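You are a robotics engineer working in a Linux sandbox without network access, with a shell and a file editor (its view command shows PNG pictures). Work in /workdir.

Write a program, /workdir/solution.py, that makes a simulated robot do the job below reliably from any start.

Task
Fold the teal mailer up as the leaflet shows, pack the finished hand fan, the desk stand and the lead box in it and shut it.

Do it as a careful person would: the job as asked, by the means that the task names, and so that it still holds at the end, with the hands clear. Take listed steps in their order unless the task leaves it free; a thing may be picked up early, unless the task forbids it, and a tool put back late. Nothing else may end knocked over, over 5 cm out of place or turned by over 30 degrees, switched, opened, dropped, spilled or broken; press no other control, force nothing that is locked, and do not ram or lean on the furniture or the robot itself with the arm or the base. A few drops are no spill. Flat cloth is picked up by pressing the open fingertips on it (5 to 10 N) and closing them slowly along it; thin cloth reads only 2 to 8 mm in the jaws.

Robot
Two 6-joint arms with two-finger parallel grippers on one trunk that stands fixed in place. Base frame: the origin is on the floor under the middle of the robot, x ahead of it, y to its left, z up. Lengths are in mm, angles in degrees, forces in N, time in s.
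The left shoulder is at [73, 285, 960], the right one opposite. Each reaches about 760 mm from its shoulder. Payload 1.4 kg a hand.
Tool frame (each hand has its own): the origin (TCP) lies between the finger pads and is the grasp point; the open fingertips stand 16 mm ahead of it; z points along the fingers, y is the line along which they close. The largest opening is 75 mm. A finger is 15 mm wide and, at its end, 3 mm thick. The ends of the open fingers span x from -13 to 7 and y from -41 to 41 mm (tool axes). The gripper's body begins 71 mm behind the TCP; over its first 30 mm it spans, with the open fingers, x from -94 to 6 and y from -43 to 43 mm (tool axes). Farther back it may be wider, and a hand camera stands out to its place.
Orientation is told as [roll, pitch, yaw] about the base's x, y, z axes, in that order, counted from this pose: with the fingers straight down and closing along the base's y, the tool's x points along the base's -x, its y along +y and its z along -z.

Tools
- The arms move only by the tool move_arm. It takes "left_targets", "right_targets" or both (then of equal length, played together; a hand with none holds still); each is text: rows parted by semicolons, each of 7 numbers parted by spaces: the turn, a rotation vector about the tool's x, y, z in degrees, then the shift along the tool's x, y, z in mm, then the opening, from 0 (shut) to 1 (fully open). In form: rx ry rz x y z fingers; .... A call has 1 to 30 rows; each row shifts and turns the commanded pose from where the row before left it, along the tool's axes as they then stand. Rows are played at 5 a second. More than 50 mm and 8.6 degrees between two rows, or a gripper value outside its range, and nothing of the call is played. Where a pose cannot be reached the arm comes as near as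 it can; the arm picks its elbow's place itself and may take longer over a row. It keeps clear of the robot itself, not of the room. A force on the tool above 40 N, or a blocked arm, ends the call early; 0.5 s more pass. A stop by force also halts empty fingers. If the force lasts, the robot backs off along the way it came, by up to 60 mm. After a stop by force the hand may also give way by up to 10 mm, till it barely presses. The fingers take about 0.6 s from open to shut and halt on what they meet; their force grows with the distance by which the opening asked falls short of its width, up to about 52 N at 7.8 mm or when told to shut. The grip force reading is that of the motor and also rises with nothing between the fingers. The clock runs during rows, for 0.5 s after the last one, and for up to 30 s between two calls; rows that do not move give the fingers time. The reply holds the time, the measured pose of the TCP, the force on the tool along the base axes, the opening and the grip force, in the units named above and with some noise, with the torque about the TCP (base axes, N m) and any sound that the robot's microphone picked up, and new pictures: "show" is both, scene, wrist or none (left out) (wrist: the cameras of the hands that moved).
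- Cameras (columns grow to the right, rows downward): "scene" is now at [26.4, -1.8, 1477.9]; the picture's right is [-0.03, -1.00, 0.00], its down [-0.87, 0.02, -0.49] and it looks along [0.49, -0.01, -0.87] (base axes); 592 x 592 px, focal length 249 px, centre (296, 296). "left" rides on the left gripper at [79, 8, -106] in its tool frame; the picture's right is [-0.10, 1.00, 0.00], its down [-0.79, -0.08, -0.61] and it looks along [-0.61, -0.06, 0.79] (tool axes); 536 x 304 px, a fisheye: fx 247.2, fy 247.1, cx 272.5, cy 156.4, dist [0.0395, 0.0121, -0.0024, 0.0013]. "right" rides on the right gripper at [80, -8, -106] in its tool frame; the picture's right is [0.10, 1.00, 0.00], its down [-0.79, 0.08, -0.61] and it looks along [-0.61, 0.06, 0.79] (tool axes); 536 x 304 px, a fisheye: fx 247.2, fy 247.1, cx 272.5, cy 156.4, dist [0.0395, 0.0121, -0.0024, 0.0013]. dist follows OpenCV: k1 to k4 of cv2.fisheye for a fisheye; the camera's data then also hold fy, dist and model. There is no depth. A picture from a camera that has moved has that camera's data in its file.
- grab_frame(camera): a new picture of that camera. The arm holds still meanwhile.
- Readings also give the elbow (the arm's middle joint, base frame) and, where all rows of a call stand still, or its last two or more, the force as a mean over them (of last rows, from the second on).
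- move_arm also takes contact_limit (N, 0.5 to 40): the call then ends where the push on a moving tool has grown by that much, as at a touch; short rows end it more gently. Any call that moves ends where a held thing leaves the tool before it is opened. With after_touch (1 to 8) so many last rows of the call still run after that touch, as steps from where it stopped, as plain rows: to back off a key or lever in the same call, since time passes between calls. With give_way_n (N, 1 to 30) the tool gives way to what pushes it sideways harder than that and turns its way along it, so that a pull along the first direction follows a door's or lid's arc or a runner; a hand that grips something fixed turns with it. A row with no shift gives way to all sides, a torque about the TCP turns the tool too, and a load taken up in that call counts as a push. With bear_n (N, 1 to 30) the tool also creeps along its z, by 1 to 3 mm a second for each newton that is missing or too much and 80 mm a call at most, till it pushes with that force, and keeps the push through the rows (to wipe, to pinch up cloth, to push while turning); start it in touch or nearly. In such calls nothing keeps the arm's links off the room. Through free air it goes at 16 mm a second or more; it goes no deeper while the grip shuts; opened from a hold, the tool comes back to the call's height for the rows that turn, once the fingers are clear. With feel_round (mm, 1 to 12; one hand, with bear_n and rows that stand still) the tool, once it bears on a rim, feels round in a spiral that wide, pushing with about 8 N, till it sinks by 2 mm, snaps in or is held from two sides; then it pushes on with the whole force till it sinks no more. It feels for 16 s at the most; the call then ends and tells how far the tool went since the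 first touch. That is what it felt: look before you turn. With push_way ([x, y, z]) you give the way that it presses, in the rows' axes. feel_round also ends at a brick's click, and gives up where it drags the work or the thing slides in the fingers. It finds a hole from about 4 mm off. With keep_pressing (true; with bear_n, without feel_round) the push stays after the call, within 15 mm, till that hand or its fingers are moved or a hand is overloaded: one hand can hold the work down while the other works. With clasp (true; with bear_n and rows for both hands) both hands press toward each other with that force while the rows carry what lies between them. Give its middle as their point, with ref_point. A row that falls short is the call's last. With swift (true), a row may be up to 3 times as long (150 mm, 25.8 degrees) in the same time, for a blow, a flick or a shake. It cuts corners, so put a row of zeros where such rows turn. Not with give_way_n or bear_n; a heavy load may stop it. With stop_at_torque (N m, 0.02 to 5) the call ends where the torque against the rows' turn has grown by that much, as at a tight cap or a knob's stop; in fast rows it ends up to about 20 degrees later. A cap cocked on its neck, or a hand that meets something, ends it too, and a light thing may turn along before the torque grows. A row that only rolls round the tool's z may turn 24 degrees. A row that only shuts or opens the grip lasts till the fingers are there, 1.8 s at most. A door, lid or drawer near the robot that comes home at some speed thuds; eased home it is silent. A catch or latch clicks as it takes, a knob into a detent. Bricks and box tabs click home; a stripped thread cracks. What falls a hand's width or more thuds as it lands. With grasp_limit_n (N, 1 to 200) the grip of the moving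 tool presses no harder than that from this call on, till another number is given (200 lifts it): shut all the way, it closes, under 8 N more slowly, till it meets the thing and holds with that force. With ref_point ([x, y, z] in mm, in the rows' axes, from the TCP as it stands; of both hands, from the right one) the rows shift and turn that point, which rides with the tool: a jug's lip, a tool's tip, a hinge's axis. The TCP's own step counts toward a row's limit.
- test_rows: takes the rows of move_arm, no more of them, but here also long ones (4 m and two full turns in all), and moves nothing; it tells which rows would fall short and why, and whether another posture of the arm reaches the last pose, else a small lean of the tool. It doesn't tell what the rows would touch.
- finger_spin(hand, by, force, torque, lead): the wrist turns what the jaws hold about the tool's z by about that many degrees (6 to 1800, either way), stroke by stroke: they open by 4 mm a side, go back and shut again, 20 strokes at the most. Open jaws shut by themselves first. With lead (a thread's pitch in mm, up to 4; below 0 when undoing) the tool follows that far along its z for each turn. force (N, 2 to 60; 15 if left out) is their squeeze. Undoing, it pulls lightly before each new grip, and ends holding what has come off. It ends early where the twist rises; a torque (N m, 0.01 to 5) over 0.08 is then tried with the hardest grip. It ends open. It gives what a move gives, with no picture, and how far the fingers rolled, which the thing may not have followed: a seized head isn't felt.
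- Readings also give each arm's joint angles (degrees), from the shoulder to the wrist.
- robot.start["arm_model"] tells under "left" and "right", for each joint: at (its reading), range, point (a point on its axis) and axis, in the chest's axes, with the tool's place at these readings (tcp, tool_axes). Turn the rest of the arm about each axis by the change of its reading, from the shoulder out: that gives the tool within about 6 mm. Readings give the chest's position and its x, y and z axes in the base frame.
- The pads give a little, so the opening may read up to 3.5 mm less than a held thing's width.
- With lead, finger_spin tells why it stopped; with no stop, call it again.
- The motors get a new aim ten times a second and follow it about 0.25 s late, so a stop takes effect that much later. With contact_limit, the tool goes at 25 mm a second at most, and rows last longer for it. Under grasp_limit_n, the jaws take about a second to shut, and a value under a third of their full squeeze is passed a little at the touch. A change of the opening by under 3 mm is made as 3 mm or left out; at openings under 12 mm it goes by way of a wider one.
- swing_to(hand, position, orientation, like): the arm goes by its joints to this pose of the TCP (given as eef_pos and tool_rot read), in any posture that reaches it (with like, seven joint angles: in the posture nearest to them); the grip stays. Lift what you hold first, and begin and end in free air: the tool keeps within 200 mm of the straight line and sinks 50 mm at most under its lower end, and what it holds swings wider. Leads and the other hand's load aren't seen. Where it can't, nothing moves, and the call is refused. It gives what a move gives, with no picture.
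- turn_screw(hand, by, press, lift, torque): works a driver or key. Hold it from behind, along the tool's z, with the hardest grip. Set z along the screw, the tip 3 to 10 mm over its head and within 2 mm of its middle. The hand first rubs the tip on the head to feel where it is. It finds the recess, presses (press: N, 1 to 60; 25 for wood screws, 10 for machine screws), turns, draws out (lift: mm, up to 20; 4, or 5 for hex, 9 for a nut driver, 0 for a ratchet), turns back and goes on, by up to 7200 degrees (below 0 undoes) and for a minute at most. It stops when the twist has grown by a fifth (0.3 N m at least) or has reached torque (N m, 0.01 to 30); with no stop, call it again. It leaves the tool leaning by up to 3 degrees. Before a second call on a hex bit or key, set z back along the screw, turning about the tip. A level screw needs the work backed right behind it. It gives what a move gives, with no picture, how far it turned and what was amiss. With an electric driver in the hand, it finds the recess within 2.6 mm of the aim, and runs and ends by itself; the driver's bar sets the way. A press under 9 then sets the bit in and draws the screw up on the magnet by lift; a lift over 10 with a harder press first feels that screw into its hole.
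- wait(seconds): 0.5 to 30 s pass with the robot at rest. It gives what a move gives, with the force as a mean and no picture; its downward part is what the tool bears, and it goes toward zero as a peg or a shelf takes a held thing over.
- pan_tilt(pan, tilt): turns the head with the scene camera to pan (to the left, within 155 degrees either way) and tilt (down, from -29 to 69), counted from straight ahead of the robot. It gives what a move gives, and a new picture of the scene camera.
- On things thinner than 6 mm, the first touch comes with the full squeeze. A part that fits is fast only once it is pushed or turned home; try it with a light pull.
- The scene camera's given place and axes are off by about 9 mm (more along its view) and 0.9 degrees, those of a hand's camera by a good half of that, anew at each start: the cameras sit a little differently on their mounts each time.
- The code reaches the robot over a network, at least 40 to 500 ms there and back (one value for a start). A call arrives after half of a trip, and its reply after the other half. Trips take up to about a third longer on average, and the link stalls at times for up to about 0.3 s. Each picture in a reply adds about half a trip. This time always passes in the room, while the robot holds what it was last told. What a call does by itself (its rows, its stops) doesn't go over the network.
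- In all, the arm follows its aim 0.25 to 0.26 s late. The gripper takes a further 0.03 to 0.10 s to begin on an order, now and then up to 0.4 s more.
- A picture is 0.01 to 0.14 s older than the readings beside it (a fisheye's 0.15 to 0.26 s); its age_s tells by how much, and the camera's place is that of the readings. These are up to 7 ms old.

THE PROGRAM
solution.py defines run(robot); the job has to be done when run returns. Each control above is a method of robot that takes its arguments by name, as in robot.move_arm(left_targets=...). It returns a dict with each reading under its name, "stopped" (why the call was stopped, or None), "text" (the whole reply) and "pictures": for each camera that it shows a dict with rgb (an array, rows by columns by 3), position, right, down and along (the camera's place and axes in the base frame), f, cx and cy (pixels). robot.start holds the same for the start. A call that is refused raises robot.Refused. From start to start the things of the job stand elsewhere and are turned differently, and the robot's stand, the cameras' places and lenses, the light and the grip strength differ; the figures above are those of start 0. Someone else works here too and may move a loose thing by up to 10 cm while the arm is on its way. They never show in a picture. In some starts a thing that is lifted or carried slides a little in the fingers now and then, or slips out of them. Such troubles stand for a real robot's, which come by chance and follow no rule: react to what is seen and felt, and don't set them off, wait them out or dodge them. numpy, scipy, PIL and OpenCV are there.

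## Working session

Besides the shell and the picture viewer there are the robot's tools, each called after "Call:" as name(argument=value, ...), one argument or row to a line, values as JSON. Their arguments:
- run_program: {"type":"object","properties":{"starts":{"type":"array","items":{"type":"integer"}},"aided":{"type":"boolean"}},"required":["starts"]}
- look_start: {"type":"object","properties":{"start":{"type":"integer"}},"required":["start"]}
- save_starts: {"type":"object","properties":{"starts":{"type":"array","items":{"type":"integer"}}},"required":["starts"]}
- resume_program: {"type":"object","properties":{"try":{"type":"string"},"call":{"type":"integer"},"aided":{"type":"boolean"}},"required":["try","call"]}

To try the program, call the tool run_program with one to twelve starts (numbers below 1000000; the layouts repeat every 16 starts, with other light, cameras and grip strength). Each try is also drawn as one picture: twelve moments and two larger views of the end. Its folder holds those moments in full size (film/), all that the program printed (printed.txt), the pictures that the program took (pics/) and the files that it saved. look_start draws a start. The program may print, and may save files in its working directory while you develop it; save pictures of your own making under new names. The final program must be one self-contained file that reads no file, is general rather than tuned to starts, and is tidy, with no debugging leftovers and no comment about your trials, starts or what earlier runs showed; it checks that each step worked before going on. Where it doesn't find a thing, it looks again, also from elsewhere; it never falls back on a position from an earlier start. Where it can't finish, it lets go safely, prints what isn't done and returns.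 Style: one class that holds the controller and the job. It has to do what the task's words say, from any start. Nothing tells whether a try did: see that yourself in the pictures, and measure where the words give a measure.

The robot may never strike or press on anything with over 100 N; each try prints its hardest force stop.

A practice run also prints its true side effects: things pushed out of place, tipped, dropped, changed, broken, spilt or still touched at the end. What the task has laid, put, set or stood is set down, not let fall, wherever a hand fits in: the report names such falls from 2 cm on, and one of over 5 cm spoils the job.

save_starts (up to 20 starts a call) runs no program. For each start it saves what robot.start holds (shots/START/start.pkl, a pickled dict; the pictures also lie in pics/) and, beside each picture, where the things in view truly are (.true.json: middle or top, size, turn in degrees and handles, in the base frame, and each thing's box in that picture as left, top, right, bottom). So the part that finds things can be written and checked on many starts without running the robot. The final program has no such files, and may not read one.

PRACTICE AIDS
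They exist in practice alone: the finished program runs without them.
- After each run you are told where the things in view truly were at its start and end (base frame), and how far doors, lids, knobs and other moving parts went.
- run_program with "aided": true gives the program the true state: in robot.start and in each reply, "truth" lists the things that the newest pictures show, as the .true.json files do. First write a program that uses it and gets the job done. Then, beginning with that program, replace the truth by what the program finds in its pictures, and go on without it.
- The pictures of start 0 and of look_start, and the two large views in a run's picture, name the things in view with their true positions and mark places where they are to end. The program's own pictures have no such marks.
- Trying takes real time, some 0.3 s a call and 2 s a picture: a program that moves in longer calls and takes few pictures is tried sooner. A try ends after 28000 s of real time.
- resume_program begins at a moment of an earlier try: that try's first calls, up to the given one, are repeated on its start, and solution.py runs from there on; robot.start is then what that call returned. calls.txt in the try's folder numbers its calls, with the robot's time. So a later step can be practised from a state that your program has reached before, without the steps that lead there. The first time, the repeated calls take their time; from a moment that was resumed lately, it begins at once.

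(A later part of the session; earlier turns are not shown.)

```bash
cd /workdir && sed -n 1,420p /tmp/clean.py
```

```text
"""Fold the teal mailer, pack the fan, the desk stand and the lead box in it, and shut it.

Lengths are in mm and angles in degrees.  The box frame has its origin on the table under the
middle of the mailer's floor, x toward the lid, y to the left and z up.
"""
import contextlib
import itertools
import math
import re

import cv2
import numpy as np
from scipy.ndimage import map_coordinates
from scipy.spatial.transform import Rotation

HANDS = ('left', 'right')
SIDE = {'left': 1, 'right': -1}
OTHER = {'left': 'right', 'right': 'left'}
X, Y, Z = np.eye(3)
TIP, OUTER_TIP = (0, 0, 16), (0, 37.5, 16)                   # spots of the left tool
HAND_CORNERS = np.array([(-95, -45, -50), (-95, 45, -50), (105, 0, -106), (-73, 0, -150)])
BODY = (860, 875), (168, 105)                                # how far ahead the robot's trunk ends, by height
DOWN = np.diag([-1.0, 1.0, -1.0])
CHEST = np.array([60, 0, 960.0])
TABLE = 740.0
CARD = 3.0
FRONT_CREASE = np.array([-64, 0, 1.5])

JOINT_RANGE = np.array([[-148, 173], [-88, 118], [2, 175], [-88, 88], [2, 178], [-118, 118]], float)
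STIFFNESS = np.radians([75, 75, 75, 14, 12, 10])            # N m per degree
FRICTION = np.array([[0.27, 0.2, 0.15, 1.1, 0.75, 0.9],      # degrees that a moving joint trails,
                     [0, 0.26, 0.32, 1.0, 0, 0]])           # and how that grows with its load
SAG = np.array([0, 0.17, -0.09, 0.75, 0.6, 1.9])            # of the links below their motors, degrees per N m
PLAY = np.array([0.48, 0.1, 0.12, 0.52, 0.5, 0.71])          # the share of a motor's lag that its link adds

# One half of the flat blank's outline, from the thumb notch round to the middle of the tuck flap.
OUTLINE = [(-128.3, 10), (-128.3, 109.8), (-125.8, 109.8), (-125.8, 144), (-112, 170), (-70, 170),
           (-65.5, 170), (-65.5, 179.5), (-61.5, 179.5), (-59, 249), (59, 249), (61.5, 179.5),
           (65.5, 179.5), (65.5, 170), (70, 170), (112, 170), (125.8, 144), (125.8, 109.8),
           (129, 109.8), (129, 101.7), (133, 101.7), (137.5, 116), (147, 131), (165, 147.5),
           (185, 158), (228, 158), (249, 101.7), (253.7, 101.7), (253.7, 98), (297, 98), (308, 93),
           (312, 83), (312, 0)]
BLANK = np.array(OUTLINE + [(x, -y) for x, y in OUTLINE[-2::-1]], float)

FAN, STAND, LEAD_BOX = 'hand fan', 'desk stand', 'lead box'
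TAKER = {FAN: 'left', STAND: 'right', LEAD_BOX: 'right'}
WIDTH = {FAN: 42, STAND: 36, LEAD_BOX: 36}                   # where they are held
SQUEEZE = {FAN: 35, STAND: 18, LEAD_BOX: 18}
BERTH = {FAN: (-17, 0), STAND: (42, 47), LEAD_BOX: (42, -47)}    # their places in the box
LIFT = 42                                                    # how high they are carried over the table

CELL = 4.0                                                   # of the maps of the table
GROUND = np.stack(np.broadcast_arrays(np.arange(-60, 980, CELL)[:, None], np.arange(-700, 700, CELL), TABLE), -1)


def vec(*values):
    return np.array(values, float)


def unit(v):
    return np.asarray(v, float) / np.linalg.norm(v)


def turn(axis, degrees):
    return Rotation.from_rotvec(unit(axis) * math.radians(degrees)).as_matrix()


def from_rotvec(degrees):
    return Rotation.from_rotvec(np.radians(degrees)).as_matrix()


def to_rotvec(matrix):
    return np.degrees(Rotation.from_matrix(matrix).as_rotvec())


def sind(degrees):
    return math.sin(math.radians(degrees))


def cosd(degrees):
    return math.cos(math.radians(degrees))


def between(a, b, share):
    """The pose that lies this share of the way from one pose (place, axes) to another."""
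    return a[0] + share * (b[0] - a[0]), a[1] @ from_rotvec(share * to_rotvec(a[1].T @ b[1]))


def apart(a, b):
    """The distance and the angle between two poses."""
    return vec(np.linalg.norm(b[0] - a[0]), np.linalg.norm(to_rotvec(a[1].T @ b[1])))


def off_trunk(p, R):
    """How far a hand at this pose is in front of the robot's trunk."""
    x, _, z = (p + HAND_CORNERS @ R.T).T
    return (x - np.interp(z, *BODY)).min()


def as_rows(path):
    """The text of the rows that lead through poses (place, axes, opening) from the first one on."""
    steps = ((*to_rotvec(a[1].T @ b[1]), *(b[0] - a[0]) @ a[1], b[2]) for a, b in zip(path, path[1:]))
    return '; '.join(' '.join(f'{value:.3f}' for value in step) for step in steps)


def leaning(out, near=0.0, yaw=0.0):
    """The left tool's axes when it leans outward and toward the robot, with its camera turned outward."""
    return from_rotvec(vec(-out, -near, 0)) @ turn(Z, -yaw) @ DOWN


def forward(hand, q):
    """The TCP's place and axes at these six joint angles, and the Jacobian there (m, rad)."""
    s = SIDE[hand]
    points = np.array([[60, 0, 960], [80, 0, 960], [80, 0, 1224], [325, 0, 1284], [399, 0, 1284],
                       [399, 0, 1284]], float) + 300 * s * Y
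    axes = np.array([-s * Z, Y, Y, Y, s * Z, -s * X])
    turns = from_rotvec(axes * (q - vec(0, 0, 90, 0, 90, 0))[:, None])
    R, p = np.eye(3), np.zeros(3)
    for i in range(6):
        shift = points[i] - turns[i] @ points[i]
        points[i], axes[i] = R @ points[i] + p, R @ axes[i]
        p, R = R @ shift + p, R @ turns[i]
    p = R @ vec(565.3, 300 * s, 1240) + p
    return p, R @ np.column_stack([-Z, Y, X]), np.vstack([np.cross(axes, p - points).T / 1000, axes.T])


def inverse(hand, p, R):
    """The six joint angles for a pose of the TCP, or None where it is out of reach."""
    s = SIDE[hand]
    wrist = p - 166.3 * R[:, 2] - 44 * R[:, 0] - vec(60, 300 * s, 960)
    yaw = math.atan2(wrist[1], wrist[0])
    ahead, across = vec(math.cos(yaw), math.sin(yaw), 0), vec(-math.sin(yaw), math.cos(yaw), 0)
    pitch = math.atan2(-R[2, 2], R[:, 2] @ ahead)
    link = ahead * math.cos(pitch) - Z * math.sin(pitch)
    reach, height = (wrist - 74 * link) @ ahead - 20, (wrist - 74 * link)[2]
    upper, fore, span = 264.0, math.hypot(245, 60), math.hypot(reach, height)
    if not upper - fore < span < upper + fore:
        return None
    lift = math.atan2(height, reach) + math.acos((upper ** 2 + span ** 2 - fore ** 2) / (2 * upper * span))
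    slope = math.atan2(height - upper * math.sin(lift), reach - upper * math.cos(lift)) - math.atan2(60, 245)
    level = np.cross(across, link)
    roll = math.atan2(R[:, 0] @ np.cross(R[:, 2], level), R[:, 0] @ level)
    swing = math.asin(np.clip(R[:, 2] @ across, -1, 1))
    bend = (pitch + slope + math.pi) % (2 * math.pi) - math.pi
    return np.degrees([-s * yaw, math.pi / 2 - lift, lift - slope, bend, math.pi / 2 + s * swing, -s * roll])


def slack(hand, p, R):
    """How many degrees the nearest joint is from the end of its range at a pose."""
    q = inverse(hand, p, R)
    if q is None:
        return -99.0
    return float(min((q - JOINT_RANGE[:, 0]).min(), (JOINT_RANGE[:, 1] - q).min(), q[2] - 22))


def within_reach(hand, p, R):
    """This pose, or the nearest one that the arm reaches by leaning the tool about its fingertips."""
    across = np.cross(Z, p - vec(60, 300 * SIDE[hand], 0))
    for lean in sorted(range(-40, 41, 2), key=abs):
        leaned = turn(across, lean) @ R
        place = p + 16 * (R - leaned)[:, 2]
        if slack(hand, place, leaned) > 3:
            return place, leaned
    raise RuntimeError(f'the {hand} hand cannot reach {np.round(p)}')


def project(picture, place, axes, points):
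    """Pixels of points for a camera at this place, with these axes (right, down, along)."""
    d = (points - place) @ axes
    if 'dist' not in picture:
        return d[..., :2] / np.maximum(d[..., 2:], 1.0) * picture['f'] + vec(picture['cx'], picture['cy'])
    r = np.hypot(d[..., 0], d[..., 1]) + 1e-9
    t = np.arctan2(r, d[..., 2])
    bent = t * np.polyval([*picture['dist'][::-1], 1], np.minimum(t, 1.5) ** 2)
    return d[..., :2] * (bent / r)[..., None] * vec(picture['f'], picture['fy']) + vec(picture['cx'], picture['cy'])


def sample(image, pixels):
    return map_coordinates(image, [pixels[..., 1] - 0.5, pixels[..., 0] - 0.5], order=1, cval=np.nan)


def colours(picture):
    """How teal, how bright and how blue each pixel is."""
    r, g, b = np.moveaxis(cv2.GaussianBlur(picture['rgb'].astype(np.float32), (0, 0), 0.7), -1, 0)
    return (g - r) / (g + r + 20), (r + g + b) / 3, (b - g) / (b + g + 20)


def camera_axes(picture):
    u, _, v = np.linalg.svd(np.column_stack([picture['right'], picture['down'], picture['along']]))
    return u @ v


def along_polygon(corners, spacing):
    """Points along a polygon's longer sides, and the sides' directions there."""
    points, ways = [], []
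    for a, b in zip(corners[:-1], corners[1:]):
        count = int(np.linalg.norm(b - a) / spacing - 0.4)
        points += [a + (b - a) * (i + 0.5) / count for i in range(count)]
        ways += [unit(b - a)] * max(count, 0)
    return np.array(points), np.array(ways)


def prism(outline, low=0.0, high=CARD):
    return np.array([(x, y, z) for z in (low, high) for x, y in outline], float)


def block(x0, x1, y0, y1, low=0.0, high=CARD):
    return prism([(x0, y0), (x1, y0), (x1, y1), (x0, y1)], low, high)


def panel_list():
    """Each panel's name, the panel that it hangs on, a point of its crease, the crease's axis and its shape."""
    flap = [(253.7, 98), (297, 98), (308, 93), (312, 83)]
    ear = prism([(67, 109.8), (125.8, 109.8), (125.8, 144), (112, 170), (67, 170)])
    wing = prism([(133, 101.7), (137.5, 116), (147, 131), (165, 147.5), (185, 158), (228, 158), (249, 101.7)])
    panels = [('floor', None, (64, 0), Y, block(-64, 64, -113.3, 113.3)),
              ('front', 'floor', (-64, 0), Y, block(-128.3, -64, -109.8, 109.8)),
              ('back', 'floor', (64, 0), -Y, block(64, 129, -109.8, 109.8)),
              ('lid', 'back', (129, 0), -Y, block(129, 253.7, -101.7, 101.7)),
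              ('flap', 'lid', (253.7, 0), -Y, prism(flap + [(x, -y) for x, y in flap[::-1]]))]
    for hand, s in SIDE.items():
        panels += [(f'{hand}_{name}', parent, (0, s * y), s * X, shape * (1, s, 1)) for name, parent, y, shape in (
            ('front_ear', 'front', 109.8, ear * (-1, 1, 1)), ('back_ear', 'back', 109.8, ear),
            ('outer', 'floor', 113.3, block(-65.5, 65.5, 113.3, 178.3)),
            ('top', hand + '_outer', 178.3, block(-61.5, 61.5, 178.3, 185)),
            ('inner', hand + '_top', 185, block(-60, 60, 185, 249)), ('wing', 'lid', 101.7, wing))]
    return panels


PANELS = panel_list()

# The things as convex solids; the fan's x points to the end of its handle.
SHAPES = {FAN: [prism([(35 * cosd(a) - 52.5, 35 * sind(a)) for a in range(0, 360, 30)], 0, 44)]
          + [block(x, x + 36, -21, 21, 0, 28) for x in (-20.5, 15.5, 51.5)],
          STAND: [block(-34, 34, -19, 19), block(-25, 25, -18, 18, 0, 26)],
          LEAD_BOX: [block(-37.5, 37.5, -18, 18, 0, 22)]}


def folded(angles):
    """The mailer's panels in the box frame; the floor's angle tips it about the back wall's crease."""
    frames, solids = {None: (np.zeros(3), np.eye(3))}, []
    turns = from_rotvec([axis * angles.get(name, 0.0) for name, _, _, axis, _ in PANELS])
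    for (name, parent, crease, _, shape), T in zip(PANELS, turns):
        (p, R), crease = frames[parent], vec(*crease, CARD / 2)
        p, R = frames[name] = p + R @ (crease - T @ crease), R @ T
        solids.append(shape @ R.T + p)
    return solids


def placed(solids, place, axes):
    return [solid @ axes.T + place for solid in solids]


def paint(outlines, shape):
    """A mask of the convex hulls of these sets of (column, row) points."""
    mask = np.zeros(shape, np.uint8)
    for outline in outlines:
        points = np.round((np.clip(outline, -3000, 3000) - 0.5) * 16).astype(np.int32)
        cv2.fillConvexPoly(mask, cv2.convexHull(points), 1, shift=4)
    return mask


def grown(mask, cells):
    """A mask widened by so many cells, or narrowed where that is below zero."""
    disc = cv2.getStructuringElement(cv2.MORPH_ELLIPSE, (2 * abs(round(cells)) + 1,) * 2)
    return (cv2.dilate if cells > 0 else cv2.erode)(mask.astype(np.uint8), disc) > 0


def footprint(solids):
    """The cells of the table's map that lie under these solids."""
    return paint([(solid - GROUND[0, 0])[:, 1::-1] / CELL + 0.5 for solid in solids], GROUND.shape[:2]) > 0


def stencil(solids, yaw):
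    """The footprint of solids round the origin, as a kernel for the table's map."""
    half = int(max(np.abs(solid[:, :2]).max() for solid in solids) * 1.42 / CELL) + 6
    outlines = [solid[:, 1::-1] / CELL + half + 0.5 for solid in placed(solids, 0, turn(Z, yaw))]
    return paint(outlines, (2 * half + 1,) * 2).astype(np.float32)


def best_match(ground, solids, yaws):
    """The score, place and yaw at which solids best cover what is marked on a map, and nothing round it is."""
    best = (-1.0,)
    for yaw in yaws:
        shape = stencil(solids, yaw)
        score = cv2.filter2D(ground.astype(np.float32), -1, (1.5 * shape - 0.5 * grown(shape, 4)) / shape.sum(),
                             borderType=cv2.BORDER_CONSTANT)
        best = max(best, (score.max(), score.argmax(), yaw))
    return best[0], GROUND.reshape(-1, 3)[best[1]].copy(), float(best[2])


def fit_shape(picture, colour, solids, guess, spread, ignore=None):
    """The parameters at which solids(parameters) cover what has this colour in a picture.

    Also gives the share of the shape that shows in that colour, and the share that is belied.
    """
    fine, coarse = (3, 1) if picture['name'] == 'scene' else (1, 2)
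    share, known = picture[colour]
    pixels = project(picture, *picture['view'], np.vstack(solids(guess)))
    size = np.array(known.shape[::-1])
    low = np.clip(pixels.min(0) - 28 * coarse, 0, size - 8).astype(int)
    count = np.maximum((np.minimum(pixels.max(0) + 28 * coarse, size) - low) // coarse, 4).astype(int)
    window = np.s_[low[1]:low[1] + count[1] * coarse, low[0]:low[0] + count[0] * coarse]

    def shrunk(image):
        return cv2.resize(image.astype(np.float32), tuple(count), interpolation=cv2.INTER_AREA)

    def drawn(x):
        parts = solids(x)
        points = (project(picture, *picture['view'], np.vstack(parts)) - low) * fine
        return shrunk(paint(np.split(points, np.cumsum([len(p) for p in parts[:-1]])), count[::-1] * coarse * fine))

    share, known = shrunk(share[window]), shrunk((known if ignore is None else known & ~ignore)[window])
    x = guess
    for blur in (8, 8, 6, 6, 4, 4, 3, 2, 1.5, 1, 1):
        def misses(image):
            return cv2.GaussianBlur(image * known, (0, 0), blur)[::int(blur), ::int(blur)].ravel() * int(blur)

        now, steps = drawn(x), np.diag(spread * (0.06 + 0.03 * blur))
        slope = np.array([misses(drawn(x + step) - drawn(x - step)) for step in steps]) / (0.12 + 0.06 * blur)
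        change = np.linalg.solve(slope @ slope.T + 2 * np.eye(len(x)), slope @ misses(share - now) + 2 * (guess - x) / spread)
        x = x + spread * change / max(1.0, np.abs(change).max())
    now = drawn(x)
    near = grown(now > 0.5, 6)
    return x, (now * known * share).sum() / (now.sum() + 1), (np.abs(now - share) * known)[near].sum() / (now.sum() + 1)


class MailerJob:
    def __init__(self, robot):
        self.robot = robot
        self.reading = robot.start
        self.command = {hand: self.read_pose(hand) for hand in HANDS}
        self.goal = dict(self.command)
        self.opening = {hand: min(1.0, self.reading[hand + '_opening'] / 75) for hand in HANDS}
        self.heading = {hand: np.zeros(6) for hand in HANDS}
        self.push = {hand: np.zeros(3) for hand in HANDS}
        self.trim = {hand: np.zeros(6) for hand in HANDS}
        self.error = {hand: np.zeros(16) for hand in HANDS}
        self.origin, self.yaw, self.angles = vec(350, 0, TABLE), 0.0, {}
        self.places, self.awkward, self.cramped, self.table_colour = {}, set(), set(), {}
        self.head = self.other_teal = self.free = self.work = self.far = self.first = None
        self.held = self.grip = self.carried = self.seat = None
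        self.clicks, self.tabs_home = 0, {}

    # ------------------------------------------------------------------ the arms

    def call(self, control, **arguments):
        reply = getattr(self.robot, control)(**arguments)
        if 'left_eef_pos' in reply:
            self.reading = reply
        self.clicks += reply['text'].count('click')
        return reply

    def read_pose(self, hand):
        angles = Rotation.from_euler('xyz', self.reading[hand + '_tool_rot'], degrees=True)
        return vec(*self.reading[hand + '_eef_pos']), angles.as_matrix() @ DOWN

    def read_joints(self, hand):
        q = inverse(hand, *self.read_pose(hand))
        return np.delete(vec(*self.reading[hand + '_joint angles']), 2) if q is None else q

    @staticmethod
    def weight_torque(hand, q):
        """The torque that a kilogram at the hand's middle puts on each joint."""
        _, R, J = forward(hand, q)
        return -9.81 * (J[2] + np.cross(J[3:].T, R @ vec(-0.04, 0, -0.11))[:, 2])

    def trail(self, hand, q):
        """By how much friction holds each joint back from its command."""
        return (FRICTION[0] + FRICTION[1] * np.abs(self.weight_torque(hand, q))) * self.heading[hand]

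    def misreading(self, hand, q, error, lag):
        """By how much the joints truly stand off their readings."""
        return error[:6] + SAG * self.weight_torque(hand, q) - PLAY * lag

    def true_pose(self, hand, q, error, lag):
        """Where the TCP is at these readings; the error holds the joints' offsets and the shoulder's."""
        p, R, _ = forward(hand, q + self.misreading(hand, q, error, lag))
        tilt = turn(Y, error[9])
        return CHEST + tilt @ (p - CHEST) + error[6:9], tilt @ R

    def pose(self, hand):
        q = self.read_joints(hand)
        return self.true_pose(hand, q, self.error[hand], self.trail(hand, q))

    def joints_for(self, hand, p, R):
        """The readings at which the TCP truly has this pose."""
        error, tilt = self.error[hand], turn(Y, -self.error[hand][9])
        q = inverse(hand, *within_reach(hand, CHEST + tilt @ (p - error[6:9] - CHEST), tilt @ R))
        return q - self.misreading(hand, q, error, self.trail(hand, q))

    def swing(self, hand, p, R):
        """Go to a pose through free air, which also makes the commanded pose known."""
        self.heading[hand] = np.sign(self.joints_for(hand, p, R) - self.read_joints(hand))
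        q = self.joints_for(hand, p, R)
        self.command[hand] = forward(hand, q + self.trail(hand, q))[:2]
        angles = Rotation.from_matrix(self.command[hand][1] @ DOWN).as_euler('xyz', degrees=True)
        self.call('swing_to', hand=hand, position=self.command[hand][0].tolist(), orientation=angles.tolist(),
                  like=np.insert(q, 2, 0).tolist())
        self.goal[hand], self.push[hand], self.trim[hand] = (p, R), np.zeros(3), np.zeros(6)

    def move(self, left=None, right=None, step=25.0, insist=True, **options):
        """Take one hand or both through waypoints (place, axes, opening, force on the work).

        What a waypoint leaves out stays as it is.  Each joint is led by what friction and the
        force will hold it back.  Where a touch on the table stops a hand on its course, it goes on once.
        """
        ways = {}
        for hand, way in (('left', left), ('right', right)):
            if way is not None:
                ways[hand] = [(*self.goal[hand], self.opening[hand], self.push[hand])]
                for point in way:
                    point = (*point, None, None, None, None)[:4]
                    ways[hand].append(tuple(old if new is None else new for old, new in zip(ways[hand][-1], point)))
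        rows, heads_for = {hand: [] for hand in ways}, []
        for i in range(1, max(map(len, ways.values()))):
            legs = {hand: (way[min(i, len(way)) - 1], way[min(i, len(way) - 1)]) for hand, way in ways.items()}
            lengths = [apart(a, b) + (2.5 * np.linalg.norm(b[3] - a[3]), 0) for a, b in legs.values()]
            count = max(1, math.ceil(np.max(np.divide(lengths, (step, 6.5))) - 1e-6))
            heads_for += [i] * count
```

```bash
cd /workdir && sed -n 420,860p /tmp/clean.py
```

```text
            heads_for += [i] * count
            for hand, (a, b) in legs.items():
                rows[hand] += [(*between(a, b, t), b[2], a[3] + t * (b[3] - a[3])) for t in np.linspace(0, 1, count + 1)[1:]]
        for hand, way in ways.items():
            if apart(way[0], way[-1])[0] > 45:
                self.trim[hand] = np.zeros(6)
            if not way[1][3].any():
                self.goal[hand] = self.pose(hand)
        done = 0
        while done < len(heads_for):
            aims = {hand: [self.aim(hand, *row) for row in rows[hand][done:done + 24]] for hand in ways}
            reply, played = self.play(aims, **options)
            done += played
            if reply['stopped'] and (self.carried or 'left the tool' not in reply['stopped']):
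                break
        if (insist and 'at 40 N' in (reply['stopped'] or '')
                and all(apart(self.pose(hand), rows[hand][done - 1])[0] < 30 for hand in ways)):
            rest = {hand: way[min(heads_for[done - 1], len(way) - 1):] for hand, way in ways.items()}
            return self.move(**rest, step=step, insist=False, **options)
        return reply

    def aim(self, hand, p, R, opening, push):
        """The pose to command so that the hand comes to (p, R) and pushes with this force."""
        change = self.joints_for(hand, p, R) - self.joints_for(hand, *self.goal[hand])
        self.heading[hand] = np.clip(self.heading[hand] + change / 0.15, -1, 1)
        q = self.joints_for(hand, p, R)
        arm = forward(hand, q)[2].T @ np.vstack([np.eye(3), np.cross(R[:, 2] * 0.016, np.eye(3)).T])
        self.goal[hand], self.opening[hand], self.push[hand] = (p, R), opening, push
        q = q + self.trail(hand, q) + arm @ push / STIFFNESS + self.trim[hand]
        p, R, _ = forward(hand, np.clip(q, JOINT_RANGE[:, 0] + 1, JOINT_RANGE[:, 1] - 1))
        return p - X * min(0, off_trunk(p, R)), R, opening

    def play(self, aims, **options):
        """Send commanded poses as rows, dividing those that are too long; also tells how many were played."""
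        paths, numbers = {hand: [self.command[hand]] for hand in aims}, []
        for number, poses in enumerate(zip(*aims.values()), 1):
            legs = [(path, path[-1], pose) for path, pose in zip(paths.values(), poses)]
            parts = math.ceil(max(1, *((apart(a, b) / (48, 8.4)).max() for _, a, b in legs)))
            numbers += [number] * parts
            for path, a, b in legs:
                path += [(*between(a, b, (k + 1) / parts), b[2]) for k in range(parts)]
        for first in range(0, len(numbers), 30):
            last = min(first + 30, len(numbers))
            reply = self.call('move_arm', **{hand + '_targets': as_rows(path[first:last + 1]) for hand, path in paths.items()},
                              **options)
            short = re.findall(r'(left|right) hand out of reach.*?\(row (\d+):.*?short by ([\d.]+) mm and ([\d.]+)', reply['text'])
            ended = re.findall(r'stopped in row (\d+)', reply['text']) or [row for _, row, _, _ in short]
            last = min([last] + [first + max(int(row), 1) for row in ended])
            for hand, path in paths.items():
                self.command[hand] = path[last][:2]
            for hand, _, *missing in short:
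                row = apart(paths[hand][last - 1], paths[hand][last]) * (1, 3)
                share = vec(*missing) * (1, 3) @ row / (row @ row + 1e-6)
                self.command[hand] = between(paths[hand][last], paths[hand][last - 1], min(share, 1))
                self.goal[hand] = self.pose(hand)
            if reply['stopped']:
                self.resume(aims)
            if reply['stopped'] or short:
                break
        return reply, numbers[last - 1]

    def resume(self, moved):
        """After a stop, the robot commands the measured poses; a hand that holds the work presses again."""
        self.command = {hand: self.read_pose(hand) for hand in HANDS}
        for hand in HANDS:
            if hand in moved:
                self.goal[hand] = self.pose(hand)
                self.push[hand], self.trim[hand], self.heading[hand] = np.zeros(3), np.zeros(6), np.zeros(6)
            elif self.push[hand].any():
                push = self.push[hand]
                self.play({hand: [self.aim(hand, *self.goal[hand], self.opening[hand], push * t) for t in (0.3, 0.7, 1)]})

    def settle(self, *hands, within=1.5, tries=3, most=2.0):
        """Take out what is left of the joints' lag; a wrist joint is led by so many degrees at the most."""
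        for _ in range(tries):
            late = [hand for hand in hands if apart(self.pose(hand), self.goal[hand])[0] > within]
            if not late:
                return
            for hand in late:
                lag = self.joints_for(hand, *self.goal[hand]) - self.read_joints(hand)
                far = np.abs(lag) > vec(0.08, 0.08, 0.1, 0.2, 0.2, 0.4)
                onward = far & (lag * self.heading[hand] > 0.9 * np.abs(lag))
                limit = vec(2, 2, 2, most, most, most)
                self.trim[hand] = np.clip(self.trim[hand] + np.where(onward, lag, 0), -limit, limit)
                self.heading[hand] = np.where(far, np.sign(lag), self.heading[hand])
            self.move(**{hand: [()] for hand in late})

    # ------------------------------------------------------------------ frames

    def axes(self):
        return turn(Z, self.yaw)

    def to_base(self, point):
        return self.origin + np.asarray(point, float) @ self.axes().T

    def to_box(self, point):
        return (point - self.origin) @ self.axes()

    def at(self, point, R, opening=None, push=(0, 0, 0), spot=(0, 0, 16)):
        """The waypoint that puts a spot of the tool at a point of the box frame."""
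        R = self.axes() @ R
        return self.to_base(point) - R @ vec(*spot), R, opening, self.axes() @ vec(*push)

    def where(self, hand, spot=(0, 0, 16)):
        p, R = self.pose(hand)
        return self.to_box(p + R @ vec(*spot))

    # ------------------------------------------------------------------ the cameras

    def shot(self, camera, reply=None):
        """A picture, with the camera's calibrated place and axes added to it."""
        if camera != 'scene':
            self.call('wait', seconds=0.5)                   # a hand's picture is older than its readings
        reply = reply or self.call('grab_frame', camera=camera)
        picture = dict(reply['pictures'][camera], name=camera)
        picture['teal'], picture['bright'], picture['blue'] = colours(picture)
        place, axes = vec(*picture['position']), camera_axes(picture)
        if camera == 'scene':
            picture['view'] = self.head or (place, axes)
        else:
            (p, R), q = self.read_pose(camera), self.read_joints(camera)
            told = None if self.push[camera].any() else inverse(camera, *self.command[camera])
            picture['lag'] = self.trail(camera, q) if told is None else np.clip(told - q, -2.4, 2.4)
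            picture['joints'], picture['mount'] = q, (R.T @ (place - p), R.T @ axes)
            picture['view'] = self.hand_view(picture, self.error[camera])
        if camera in self.table_colour:
            self.classify(picture)
        return picture

    def hand_view(self, picture, error):
        p, R = self.true_pose(picture['name'], picture['joints'], error, picture['lag'])
        return p + R @ (picture['mount'][0] + error[10:13]), R @ from_rotvec(error[13:]) @ picture['mount'][1]

    def find_blank(self, picture):
        """Place the flat blank by laying its shape over the teal on the table."""
        teal = self.ground_map(picture, (picture['teal'] > 0.12) & (picture['blue'] < 0.09))
        score, self.origin, self.yaw = best_match(teal, folded({}), range(-70, 71, 2))
        return score > 0.7

    def fit_blank(self, picture):
        """The camera's place and axes in the box frame, from the flat blank's outline.

        Also gives the weight matrix of that estimate; None where too little of the outline shows.
        """
        points, ways = along_polygon(np.c_[BLANK, np.full(len(BLANK), CARD)], 6)
        outward = np.cross(Z, ways)
        place, axes = self.to_box(picture['view'][0]), self.axes().T @ picture['view'][1]
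        spread = vec(20, 20, 20, 5, 5, 5) if picture['name'] != 'scene' else vec(15, 15, 15, 2, 2, 2)

        def pixels(x, p):
            return project(picture, place + x[:3], from_rotvec(x[3:]) @ axes, p)

        x = np.zeros(6)
        for reach in (30, 25, 20, 12, 8, 5, 4, 3) if picture['name'] != 'scene' else (8, 5, 3, 3):
            uv = pixels(x, points)
            normal = (pixels(x, points + ways) - uv)[:, ::-1] * vec(1, -1)
            normal /= np.linalg.norm(normal, axis=1)[:, None]
            normal *= np.sign(np.sum(normal * (pixels(x, points + outward) - uv), 1))[:, None]
            s = np.arange(-reach - 3, reach + 3.1, 0.5)
            line = uv[:, None] + s[None, :, None] * normal[:, None]
            teal, bright = sample(picture['teal'], line), sample(picture['bright'], line)
            border = (teal[:, :-12] > 0.13) & (teal[:, 12:] < 0.04) & (bright[:, 12:] > 0.9 * bright[:, :-12])
            drop = np.nan_to_num(np.where(border, teal[:, 4:-8] - teal[:, 8:-4], 0))
            drop *= np.exp(-0.5 * (s[6:-6] / reach) ** 2)
            good = drop.max(1) > 0.03
            if good.sum() < 40:
                return None
            first = drop.argmax(1)[good]
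            across = np.take_along_axis(teal[good], first[:, None] + np.arange(13), 1)
            share = np.clip((across - across[:, -1:]) / (across[:, :1] - across[:, -1:]), 0, 1).sum(1)
            found = uv[good] + (s[first] + 0.5 * share - 0.25)[:, None] * normal[good]
            prior = (reach / 3 / spread) ** 2
            for _ in range(4):
                miss = np.array([np.sum((pixels(x + 0.01 * d, points[good]) - found) * normal[good], 1)
                                 for d in np.vstack([np.zeros(6), np.eye(6)])])
                slope, weight = (miss[1:] - miss[0]) / 0.01, 1 / (1 + (4 * miss[0] / reach) ** 2)
                information = (slope * weight) @ slope.T + np.diag(prior)
                x = x - np.linalg.solve(information, slope @ (weight * miss[0]) + prior * x)
        if np.median(np.abs(miss[0])) > 0.8:
            return None
        return place + x[:3], from_rotvec(x[3:]) @ axes, information

    @staticmethod
    def find_fingertips(pictures):
        """The pixels of the two open fingertips: the ends of what is dark in all of the pictures."""
        green = np.percentile([p['rgb'][..., 1] for p in pictures], 70, axis=0).astype(np.float32)
        green = cv2.resize(cv2.GaussianBlur(green, (0, 0), 0.6), None, fx=4, fy=4, interpolation=cv2.INTER_CUBIC)
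        tips = []
        for sign in (-1, 1):
            u, v = np.round(4 * project(pictures[0], *pictures[0]['mount'], vec(7, 39 * sign, 16))).astype(int)
            window = green[v - 100:v + 200, u - 130:u + 130]
            dark = window < (np.percentile(window, 3) + np.percentile(window, 65)) / 2
            _, labels = cv2.connectedComponents(dark.astype(np.uint8))
            finger = np.bincount(labels[-1][labels[-1] > 0], minlength=1).argmax()
            rows, columns = np.nonzero((labels == finger) & dark)
            if not len(rows) or rows.min() == 0:
                return None
            tips.append(vec(columns[rows < rows.min() + 6].mean() + 0.5 + u - 130, rows.min() + v - 100) / 4)
        return np.array(tips)

    def solve_calibration(self, sights, tips):
        """Fit both arms' misreadings, their cameras' mounts and the blank's place to the sights."""
        spread = vec(0.7, 0.4, 0.4, 3, 1.6, 1.8, 1.6, 1.6, 1.6, 0.35, 4, 4.5, 5, 0.5, 0.4, 0.4)
        usual = vec(0, 0.16, 0.06, 0.96, 0, 0, -0.7, 0, -1.4, -1, 0, 0, 0, 0, 0, 0)
        weights = []
        for picture, fit in sights:
            loose = np.diag(vec(7, 7, 8, 0.7, 0.7, 0.7) ** 2)
            if picture['name'] != 'scene':
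                J = forward(picture['name'], picture['joints'])[2]
                lever = np.cross(J[3:].T, (picture['view'][0] - forward(picture['name'], picture['joints'])[0]) / 1000).T
                J = np.vstack([self.axes().T @ (J[:3] + lever) * 17.45, self.axes().T @ J[3:]]) * vec(.05, .07, .06, .35, .22, .25)
                loose = J @ J.T + np.diag(vec(0.4, 0.4, 0.4, 0.05, 0.05, 0.05) ** 2)
            weights.append(np.linalg.cholesky(np.linalg.inv(np.linalg.inv(fit[2]) + loose)).T)

        def misses(x):
            errors = {'left': x[:16], 'right': x[16:32]}
            origin, axes = vec(x[32], x[33], TABLE), turn(Z, x[34])
            out = []
            for (picture, fit), weight in zip(sights, weights):
                hand = picture['name']
                place, view = picture['view'] if hand == 'scene' else self.hand_view(picture, errors[hand])
                out.append(weight @ np.r_[(place - origin) @ axes - fit[0], to_rotvec(axes.T @ view @ fit[1].T)])
            for hand, error in errors.items():
                home = forward(hand, inverse(hand, vec(350, 320 * SIDE[hand], 850), DOWN))[2][:3] * 17.45
                out.append((error - usual + np.r_[np.zeros(6), home @ error[:6], np.zeros(7)]) / spread)
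                if tips[hand] is not None:
                    picture = next(p for p, _ in sights if p['name'] == hand)
                    place, view = picture['mount'][0] + error[10:13], from_rotvec(error[13:]) @ picture['mount'][1]
                    out.append((project(picture, place, view, np.array([[7, -39, 16], [7, 39, 16]])) - tips[hand]).ravel() / 0.5)
            return np.concatenate(out)

        x = np.r_[self.error['left'], self.error['right'], self.origin[:2], self.yaw]
        for stage in range(4):
            miss = misses(x)
            slope = np.array([misses(x + 0.01 * d) - miss for d in np.eye(len(x))]) / 0.01
            trust = 1 / (1 + (miss / 4) ** 2) if stage else 1
            x = x - np.linalg.solve((slope * trust) @ slope.T, slope @ (trust * miss))
        self.error = {'left': x[:16], 'right': x[16:32]}
        self.origin, self.yaw = vec(x[32], x[33], TABLE), x[34]

    @staticmethod
    def round_blank(picture, fit):
        """The colours of the table just outside the flat blank."""
        points, ways = along_polygon(np.c_[BLANK, np.zeros(len(BLANK))], 10)
        pixels = project(picture, *fit[:2], points + 22 * np.cross(Z, ways))
        found = np.nan_to_num([sample(layer.astype(float), pixels) for layer in np.moveaxis(picture['rgb'], -1, 0)]).T
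        return found[(found[:, 0] > 1.05 * found[:, 2]) & (found[:, 0] > 70)]

    def park(self, *hands):
        self.move(**{hand: [(vec(240, 430 * SIDE[hand], 960), DOWN, 1.0, np.zeros(3))] for hand in hands}, step=45)

    def view_poses(self, hand, count=8):
        """Poses, as unlike each other as can be, from which a hand's camera sees most of the flat blank."""
        picture, mirror, poses = self.shot(hand), vec(1, SIDE[hand], 1), []
        outline = self.to_base(along_polygon(np.c_[BLANK, np.zeros(len(BLANK))], 12)[0])
        for x, y, *lean in itertools.product((350, 440, 530), (40, 220), (0, 30, 60), (-15, 10, 35), (-30, 20, 70)):
            R = leaning(*lean) * mirror * mirror[:, None]
            p = vec(x, y, TABLE + 125) * mirror
            pixels = project(picture, p + R @ picture['mount'][0], R @ picture['mount'][1], outline)
            if (slack(hand, p, R) > 12 and ((p + HAND_CORNERS @ R.T).min(0) > (215, -999, TABLE + 80)).all()
                    and ((pixels > 10) & (pixels < (526, 294))).all(1).mean() > 0.5):
                poses.append((inverse(hand, p, R) * (2, 2, 1.5, 1, 1, 0.6), p, R))
        chosen = poses[len(poses) // 2:][:1]
        while len(chosen) < min(count, len(poses)):
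            chosen.append(max(poses, key=lambda pose: min(np.linalg.norm(pose[0] - other[0]) for other in chosen)))
        return [pose[1:] for pose in sorted(chosen, key=lambda pose: pose[0][5])]

    def sight_blank(self):
        """A scene picture that shows the flat blank, and the camera's place as it follows from the blank's outline."""
        self.head = None
        for pan, tilt in ((0, 58), (0, 66), (20, 55), (-20, 55)):
            picture = self.shot('scene', self.call('pan_tilt', pan=pan, tilt=tilt))
            fit = self.find_blank(picture) and self.fit_blank(picture)
            if fit:
                return picture, fit
        raise RuntimeError('the mailer was not found')

    def calibrate(self):
        """Use the flat blank as the target that calibrates the arms and all three cameras.

        Tells whether it has lain still meanwhile.
        """
        sights, tips = [self.sight_blank()], {}
        for hand in HANDS:
            pictures = []
            for p, R in self.view_poses(hand):
                self.travel(hand, (p, R, 1.0), (p, R), step=45)
                pictures.append(self.shot(hand))
            self.rise(hand)
            self.park(hand)
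            tips[hand] = self.find_fingertips(pictures)
            fits = [(picture, fit) for picture in pictures for fit in [self.fit_blank(picture)] if fit]
            if len(fits) < 2:
                return False
            sights += fits
        self.solve_calibration(sights, tips)
        self.head = self.to_base(sights[0][1][0]), self.axes() @ sights[0][1][1]
        self.goal = {hand: self.pose(hand) for hand in HANDS}
        for camera in ('scene', *HANDS):
            self.table_colour[camera] = np.median(np.vstack([self.round_blank(*s) for s in sights if s[0]['name'] == camera]), 0)
        again = self.fit_blank(self.shot('scene'))
        return bool(again) and apart(again, sights[0][1])[0] < 14

    # ------------------------------------------------------------------ hand poses in the box frame

    def way(self, hand, point, lean, opening=None, push=(0, 0, 0), spot=TIP):
        """A waypoint that is told as for the left hand, and mirrored for the right one.

        The lean is (outward, toward the robot, camera turned outward); the spot of the tool
        comes to the point.
        """
        mirror = vec(1, SIDE[hand], 1)
        R = lean if np.ndim(lean) == 2 else leaning(*lean)
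        return self.at(mirror * point, R * mirror * mirror[:, None], opening, mirror * push, mirror * spot)

    def go(self, hand, *points, **options):
        return self.move(**{hand: [self.way(hand, *point) for point in points]}, **options)

    def hold(self, hand, point, lean, force=11):
        """Press the box's floor down with the shut fingertips."""
        x, y = point
        self.go(hand, ((x, y + 40, 100), lean, 0), step=40)
        if not self.angles:
            self.locate()
        self.land(hand, (x, y, 3), lean, 0, TIP)
        self.go(hand, ((x, y, 3), lean, 0, (0, 0, -force)), step=6)
        self.held = hand, (x, y), lean, force

    def let_go(self):
        hand, (x, y), lean, _ = self.held
        self.go(hand, ((x, y, 3), lean), ((x, y + 40, 100), lean), step=35)
        self.held = None

    def land(self, hand, point, lean, opening, spot, force=4):
        """Bring a spot of the tool down on what lies at a point, slowly at the end."""
        point, free = vec(*point), (0, 0, 0)
        self.go(hand, (point + 28 * Z, lean, opening, free, spot), step=22)
        self.go(hand, (point + 11 * Z, lean, opening, free, spot), step=9)
        self.go(hand, (point, lean, opening, (0, 0, -force), spot), step=3.5)

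    def pry_wing(self, hand, lean, force):
        """Bend a flat wing by a fingertip that presses on its cut edge, so that it stays a little off the table."""
        def way(a, push, beyond=0.0):
            return vec(206, 101.7, 0) + (56.3 + beyond) * vec(0, cosd(a), sind(a)), lean, 1, push, OUTER_TIP

        self.land(hand, way(0, 0, 8)[0], lean, 1, OUTER_TIP, 1.5)
        self.go(hand, way(0, -2.5 * Z, 5), way(0, -force * Y - 2.5 * Z), step=4)
        self.go(hand, *[way(a, -force * (1 - a / 90) * Y + Z * min(a / 8, 1.5)) for a in np.linspace(0, 26, 9)[1:]], step=4)
        self.call('wait', seconds=1)
        self.go(hand, way(22, -0.4 * force * Y), way(18, (0, 0, 0), 14), step=6)
        self.go(hand, ((206, 170, 58), lean, 1, (0, 0, 0), OUTER_TIP))

    def scoop_wing(self, hand, lean):
        """Get the outer finger under a wing and raise it between the two."""
        def way(a, push, radius):
            return vec(206, 101.7, 0) + radius * vec(0, cosd(a), sind(a)), lean, 0.4, push, (0, 15, 16)

        self.land(hand, way(0, 0, 65)[0], lean, 0.4, (0, 15, 16), 1.5)
        self.go(hand, way(0, -2 * Z, 59), way(0, -5 * Y - 2 * Z, 54), step=4)
        self.go(hand, *[way(a, (a / 14 - 5) * Y + Z * min(a / 8, 1.5), 54 - a / 4.5) for a in np.linspace(0, 48, 9)[1:]], step=4)

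    def carry(self, x, y, yaw, grip):
        """Slide the mailer to a place with both hands, which are on it at the given waypoints."""
        def spots():
            return np.array([self.to_base(self.where(hand))[:2] for hand in HANDS])

        first, start = spots(), np.r_[self.origin[:2], self.yaw]
        aim = now = start
        for _ in range(3):
            rest = vec(x, y, yaw) - now
            if np.linalg.norm(rest * (1, 1, 3)) < 6:
                break
            ways = {hand: [] for hand in HANDS}
            for *place, self.yaw in np.linspace(aim, aim + rest, 2 + int(abs(rest[2]) / 6))[1:]:
                self.origin = vec(*place, TABLE)
                for hand in HANDS:
                    p, R, opening, push = grip(hand)
                    drag = p - (ways[hand] or [self.goal[hand]])[-1][0]
                    ways[hand].append((p, R, opening, push + 3.5 * drag / (np.linalg.norm(drag) + 2)))
            self.move(**ways, step=10)
            aim, last = aim + rest, spots()
            spin = np.angle(complex(*(last[1] - last[0])) / complex(*(first[1] - first[0])), deg=True)
            now = np.r_[last.mean(0) + turn(Z, spin)[:2, :2] @ (start[:2] - first.mean(0)), start[2] + spin]
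        self.origin, self.yaw = vec(*now[:2], TABLE), now[2]
        self.move(**{hand: [grip(hand)] for hand in HANDS}, step=10)

    def both(self, *points, **options):
        return self.move(**{hand: [self.way(hand, *point) for point in points] for hand in HANDS}, **options)

    def slide_box(self, x, y, yaw):
        """Slide the mailer over the table under the shut fingertips of both hands."""
        def way(hand, out, height, force=0):
            lean = turn(Z, -SIDE[hand] * self.yaw) @ leaning(20, 5, 78)
            return self.way(hand, (along[hand], 150 + out, height), lean, 0, -force * Z)

        def both(*points, step):
            self.move(**{hand: [way(hand, *point) for point in points] for hand in HANDS}, step=step)

        most = -15 if self.angles.get('back') else 105
        along = {hand: np.clip(305 - self.to_base((0, 150 * SIDE[hand], 0))[0], -15, most) for hand in HANDS}
        both((50, 110), step=40)
        self.locate()
        both((0, 32), step=22)
        both((0, 15), step=9)
        both((0, 3, 5), step=3.5)
        self.carry(x, y, yaw, lambda hand: way(hand, 0, 3, 5))
        both((0, 3), (50, 110), step=25)
        self.locate()

    def place_box(self, place):
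        """Slide the mailer till it lies at a place, a little askew: raising the lid will draw it round."""
        yaw = -3 * SIDE[self.first]
        for _ in range(3):
            if np.linalg.norm(self.origin - place) < 14 and abs(self.yaw - yaw) < 4:
                return
            self.slide_box(*place[:2], yaw)

    def relax(self, hand):
        """Take the hand's present pose as its goal, so that it no longer pulls."""
        self.move(**{hand: [(*self.pose(hand), None, np.zeros(3))]})

    @staticmethod
    def on_wing(wall, wing, twist, opening=0.0, push=(0, 0, 0), back=0.0, lid=0.0, lag=0.0, farther=0.0):
        """The waypoint of a hand that has the lid by a wing, at these angles of back wall and wing.

        The hand may lag behind the lid's turn, and hold it farther from its crease than is usual.
        """
        R = turn(Z, -twist) @ turn(X, -90) @ DOWN
        point = vec(np.interp(twist, (0, 21), (73, 56)) + farther, 101.7, 0)
        point = point + turn(X, wing) @ ((36 if twist < -5 else 26) * Y - back * R[:, 2])
        T = turn(Y, -wall - lid)
        return (vec(64 + 65 * cosd(wall), 0, 1.5 + 65 * sind(wall)) + T @ point,
                turn(Y, lag) @ T @ turn(X, wing) @ R, opening, push, (0, 0, 4))

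    @staticmethod
    def on_front_wall(wall, opening=0.0, push=(0, 0, 0), back=0.0, tilt=0.0, flat=0.0):
        """The waypoint of a hand that has the front wall, with the floor tilted up about the back wall's crease."""
        R = turn(Y, tilt + wall - 90) @ leaning(33, 0, 90)
        point = vec(64, 0, 1.5) + turn(Y, tilt) @ (vec(-128, 68, 0) + 44 * vec(-cosd(wall - flat), 0, sind(wall - flat)))
        return point - back * R[:, 2], R, opening, push, (0, 0, 4)
```

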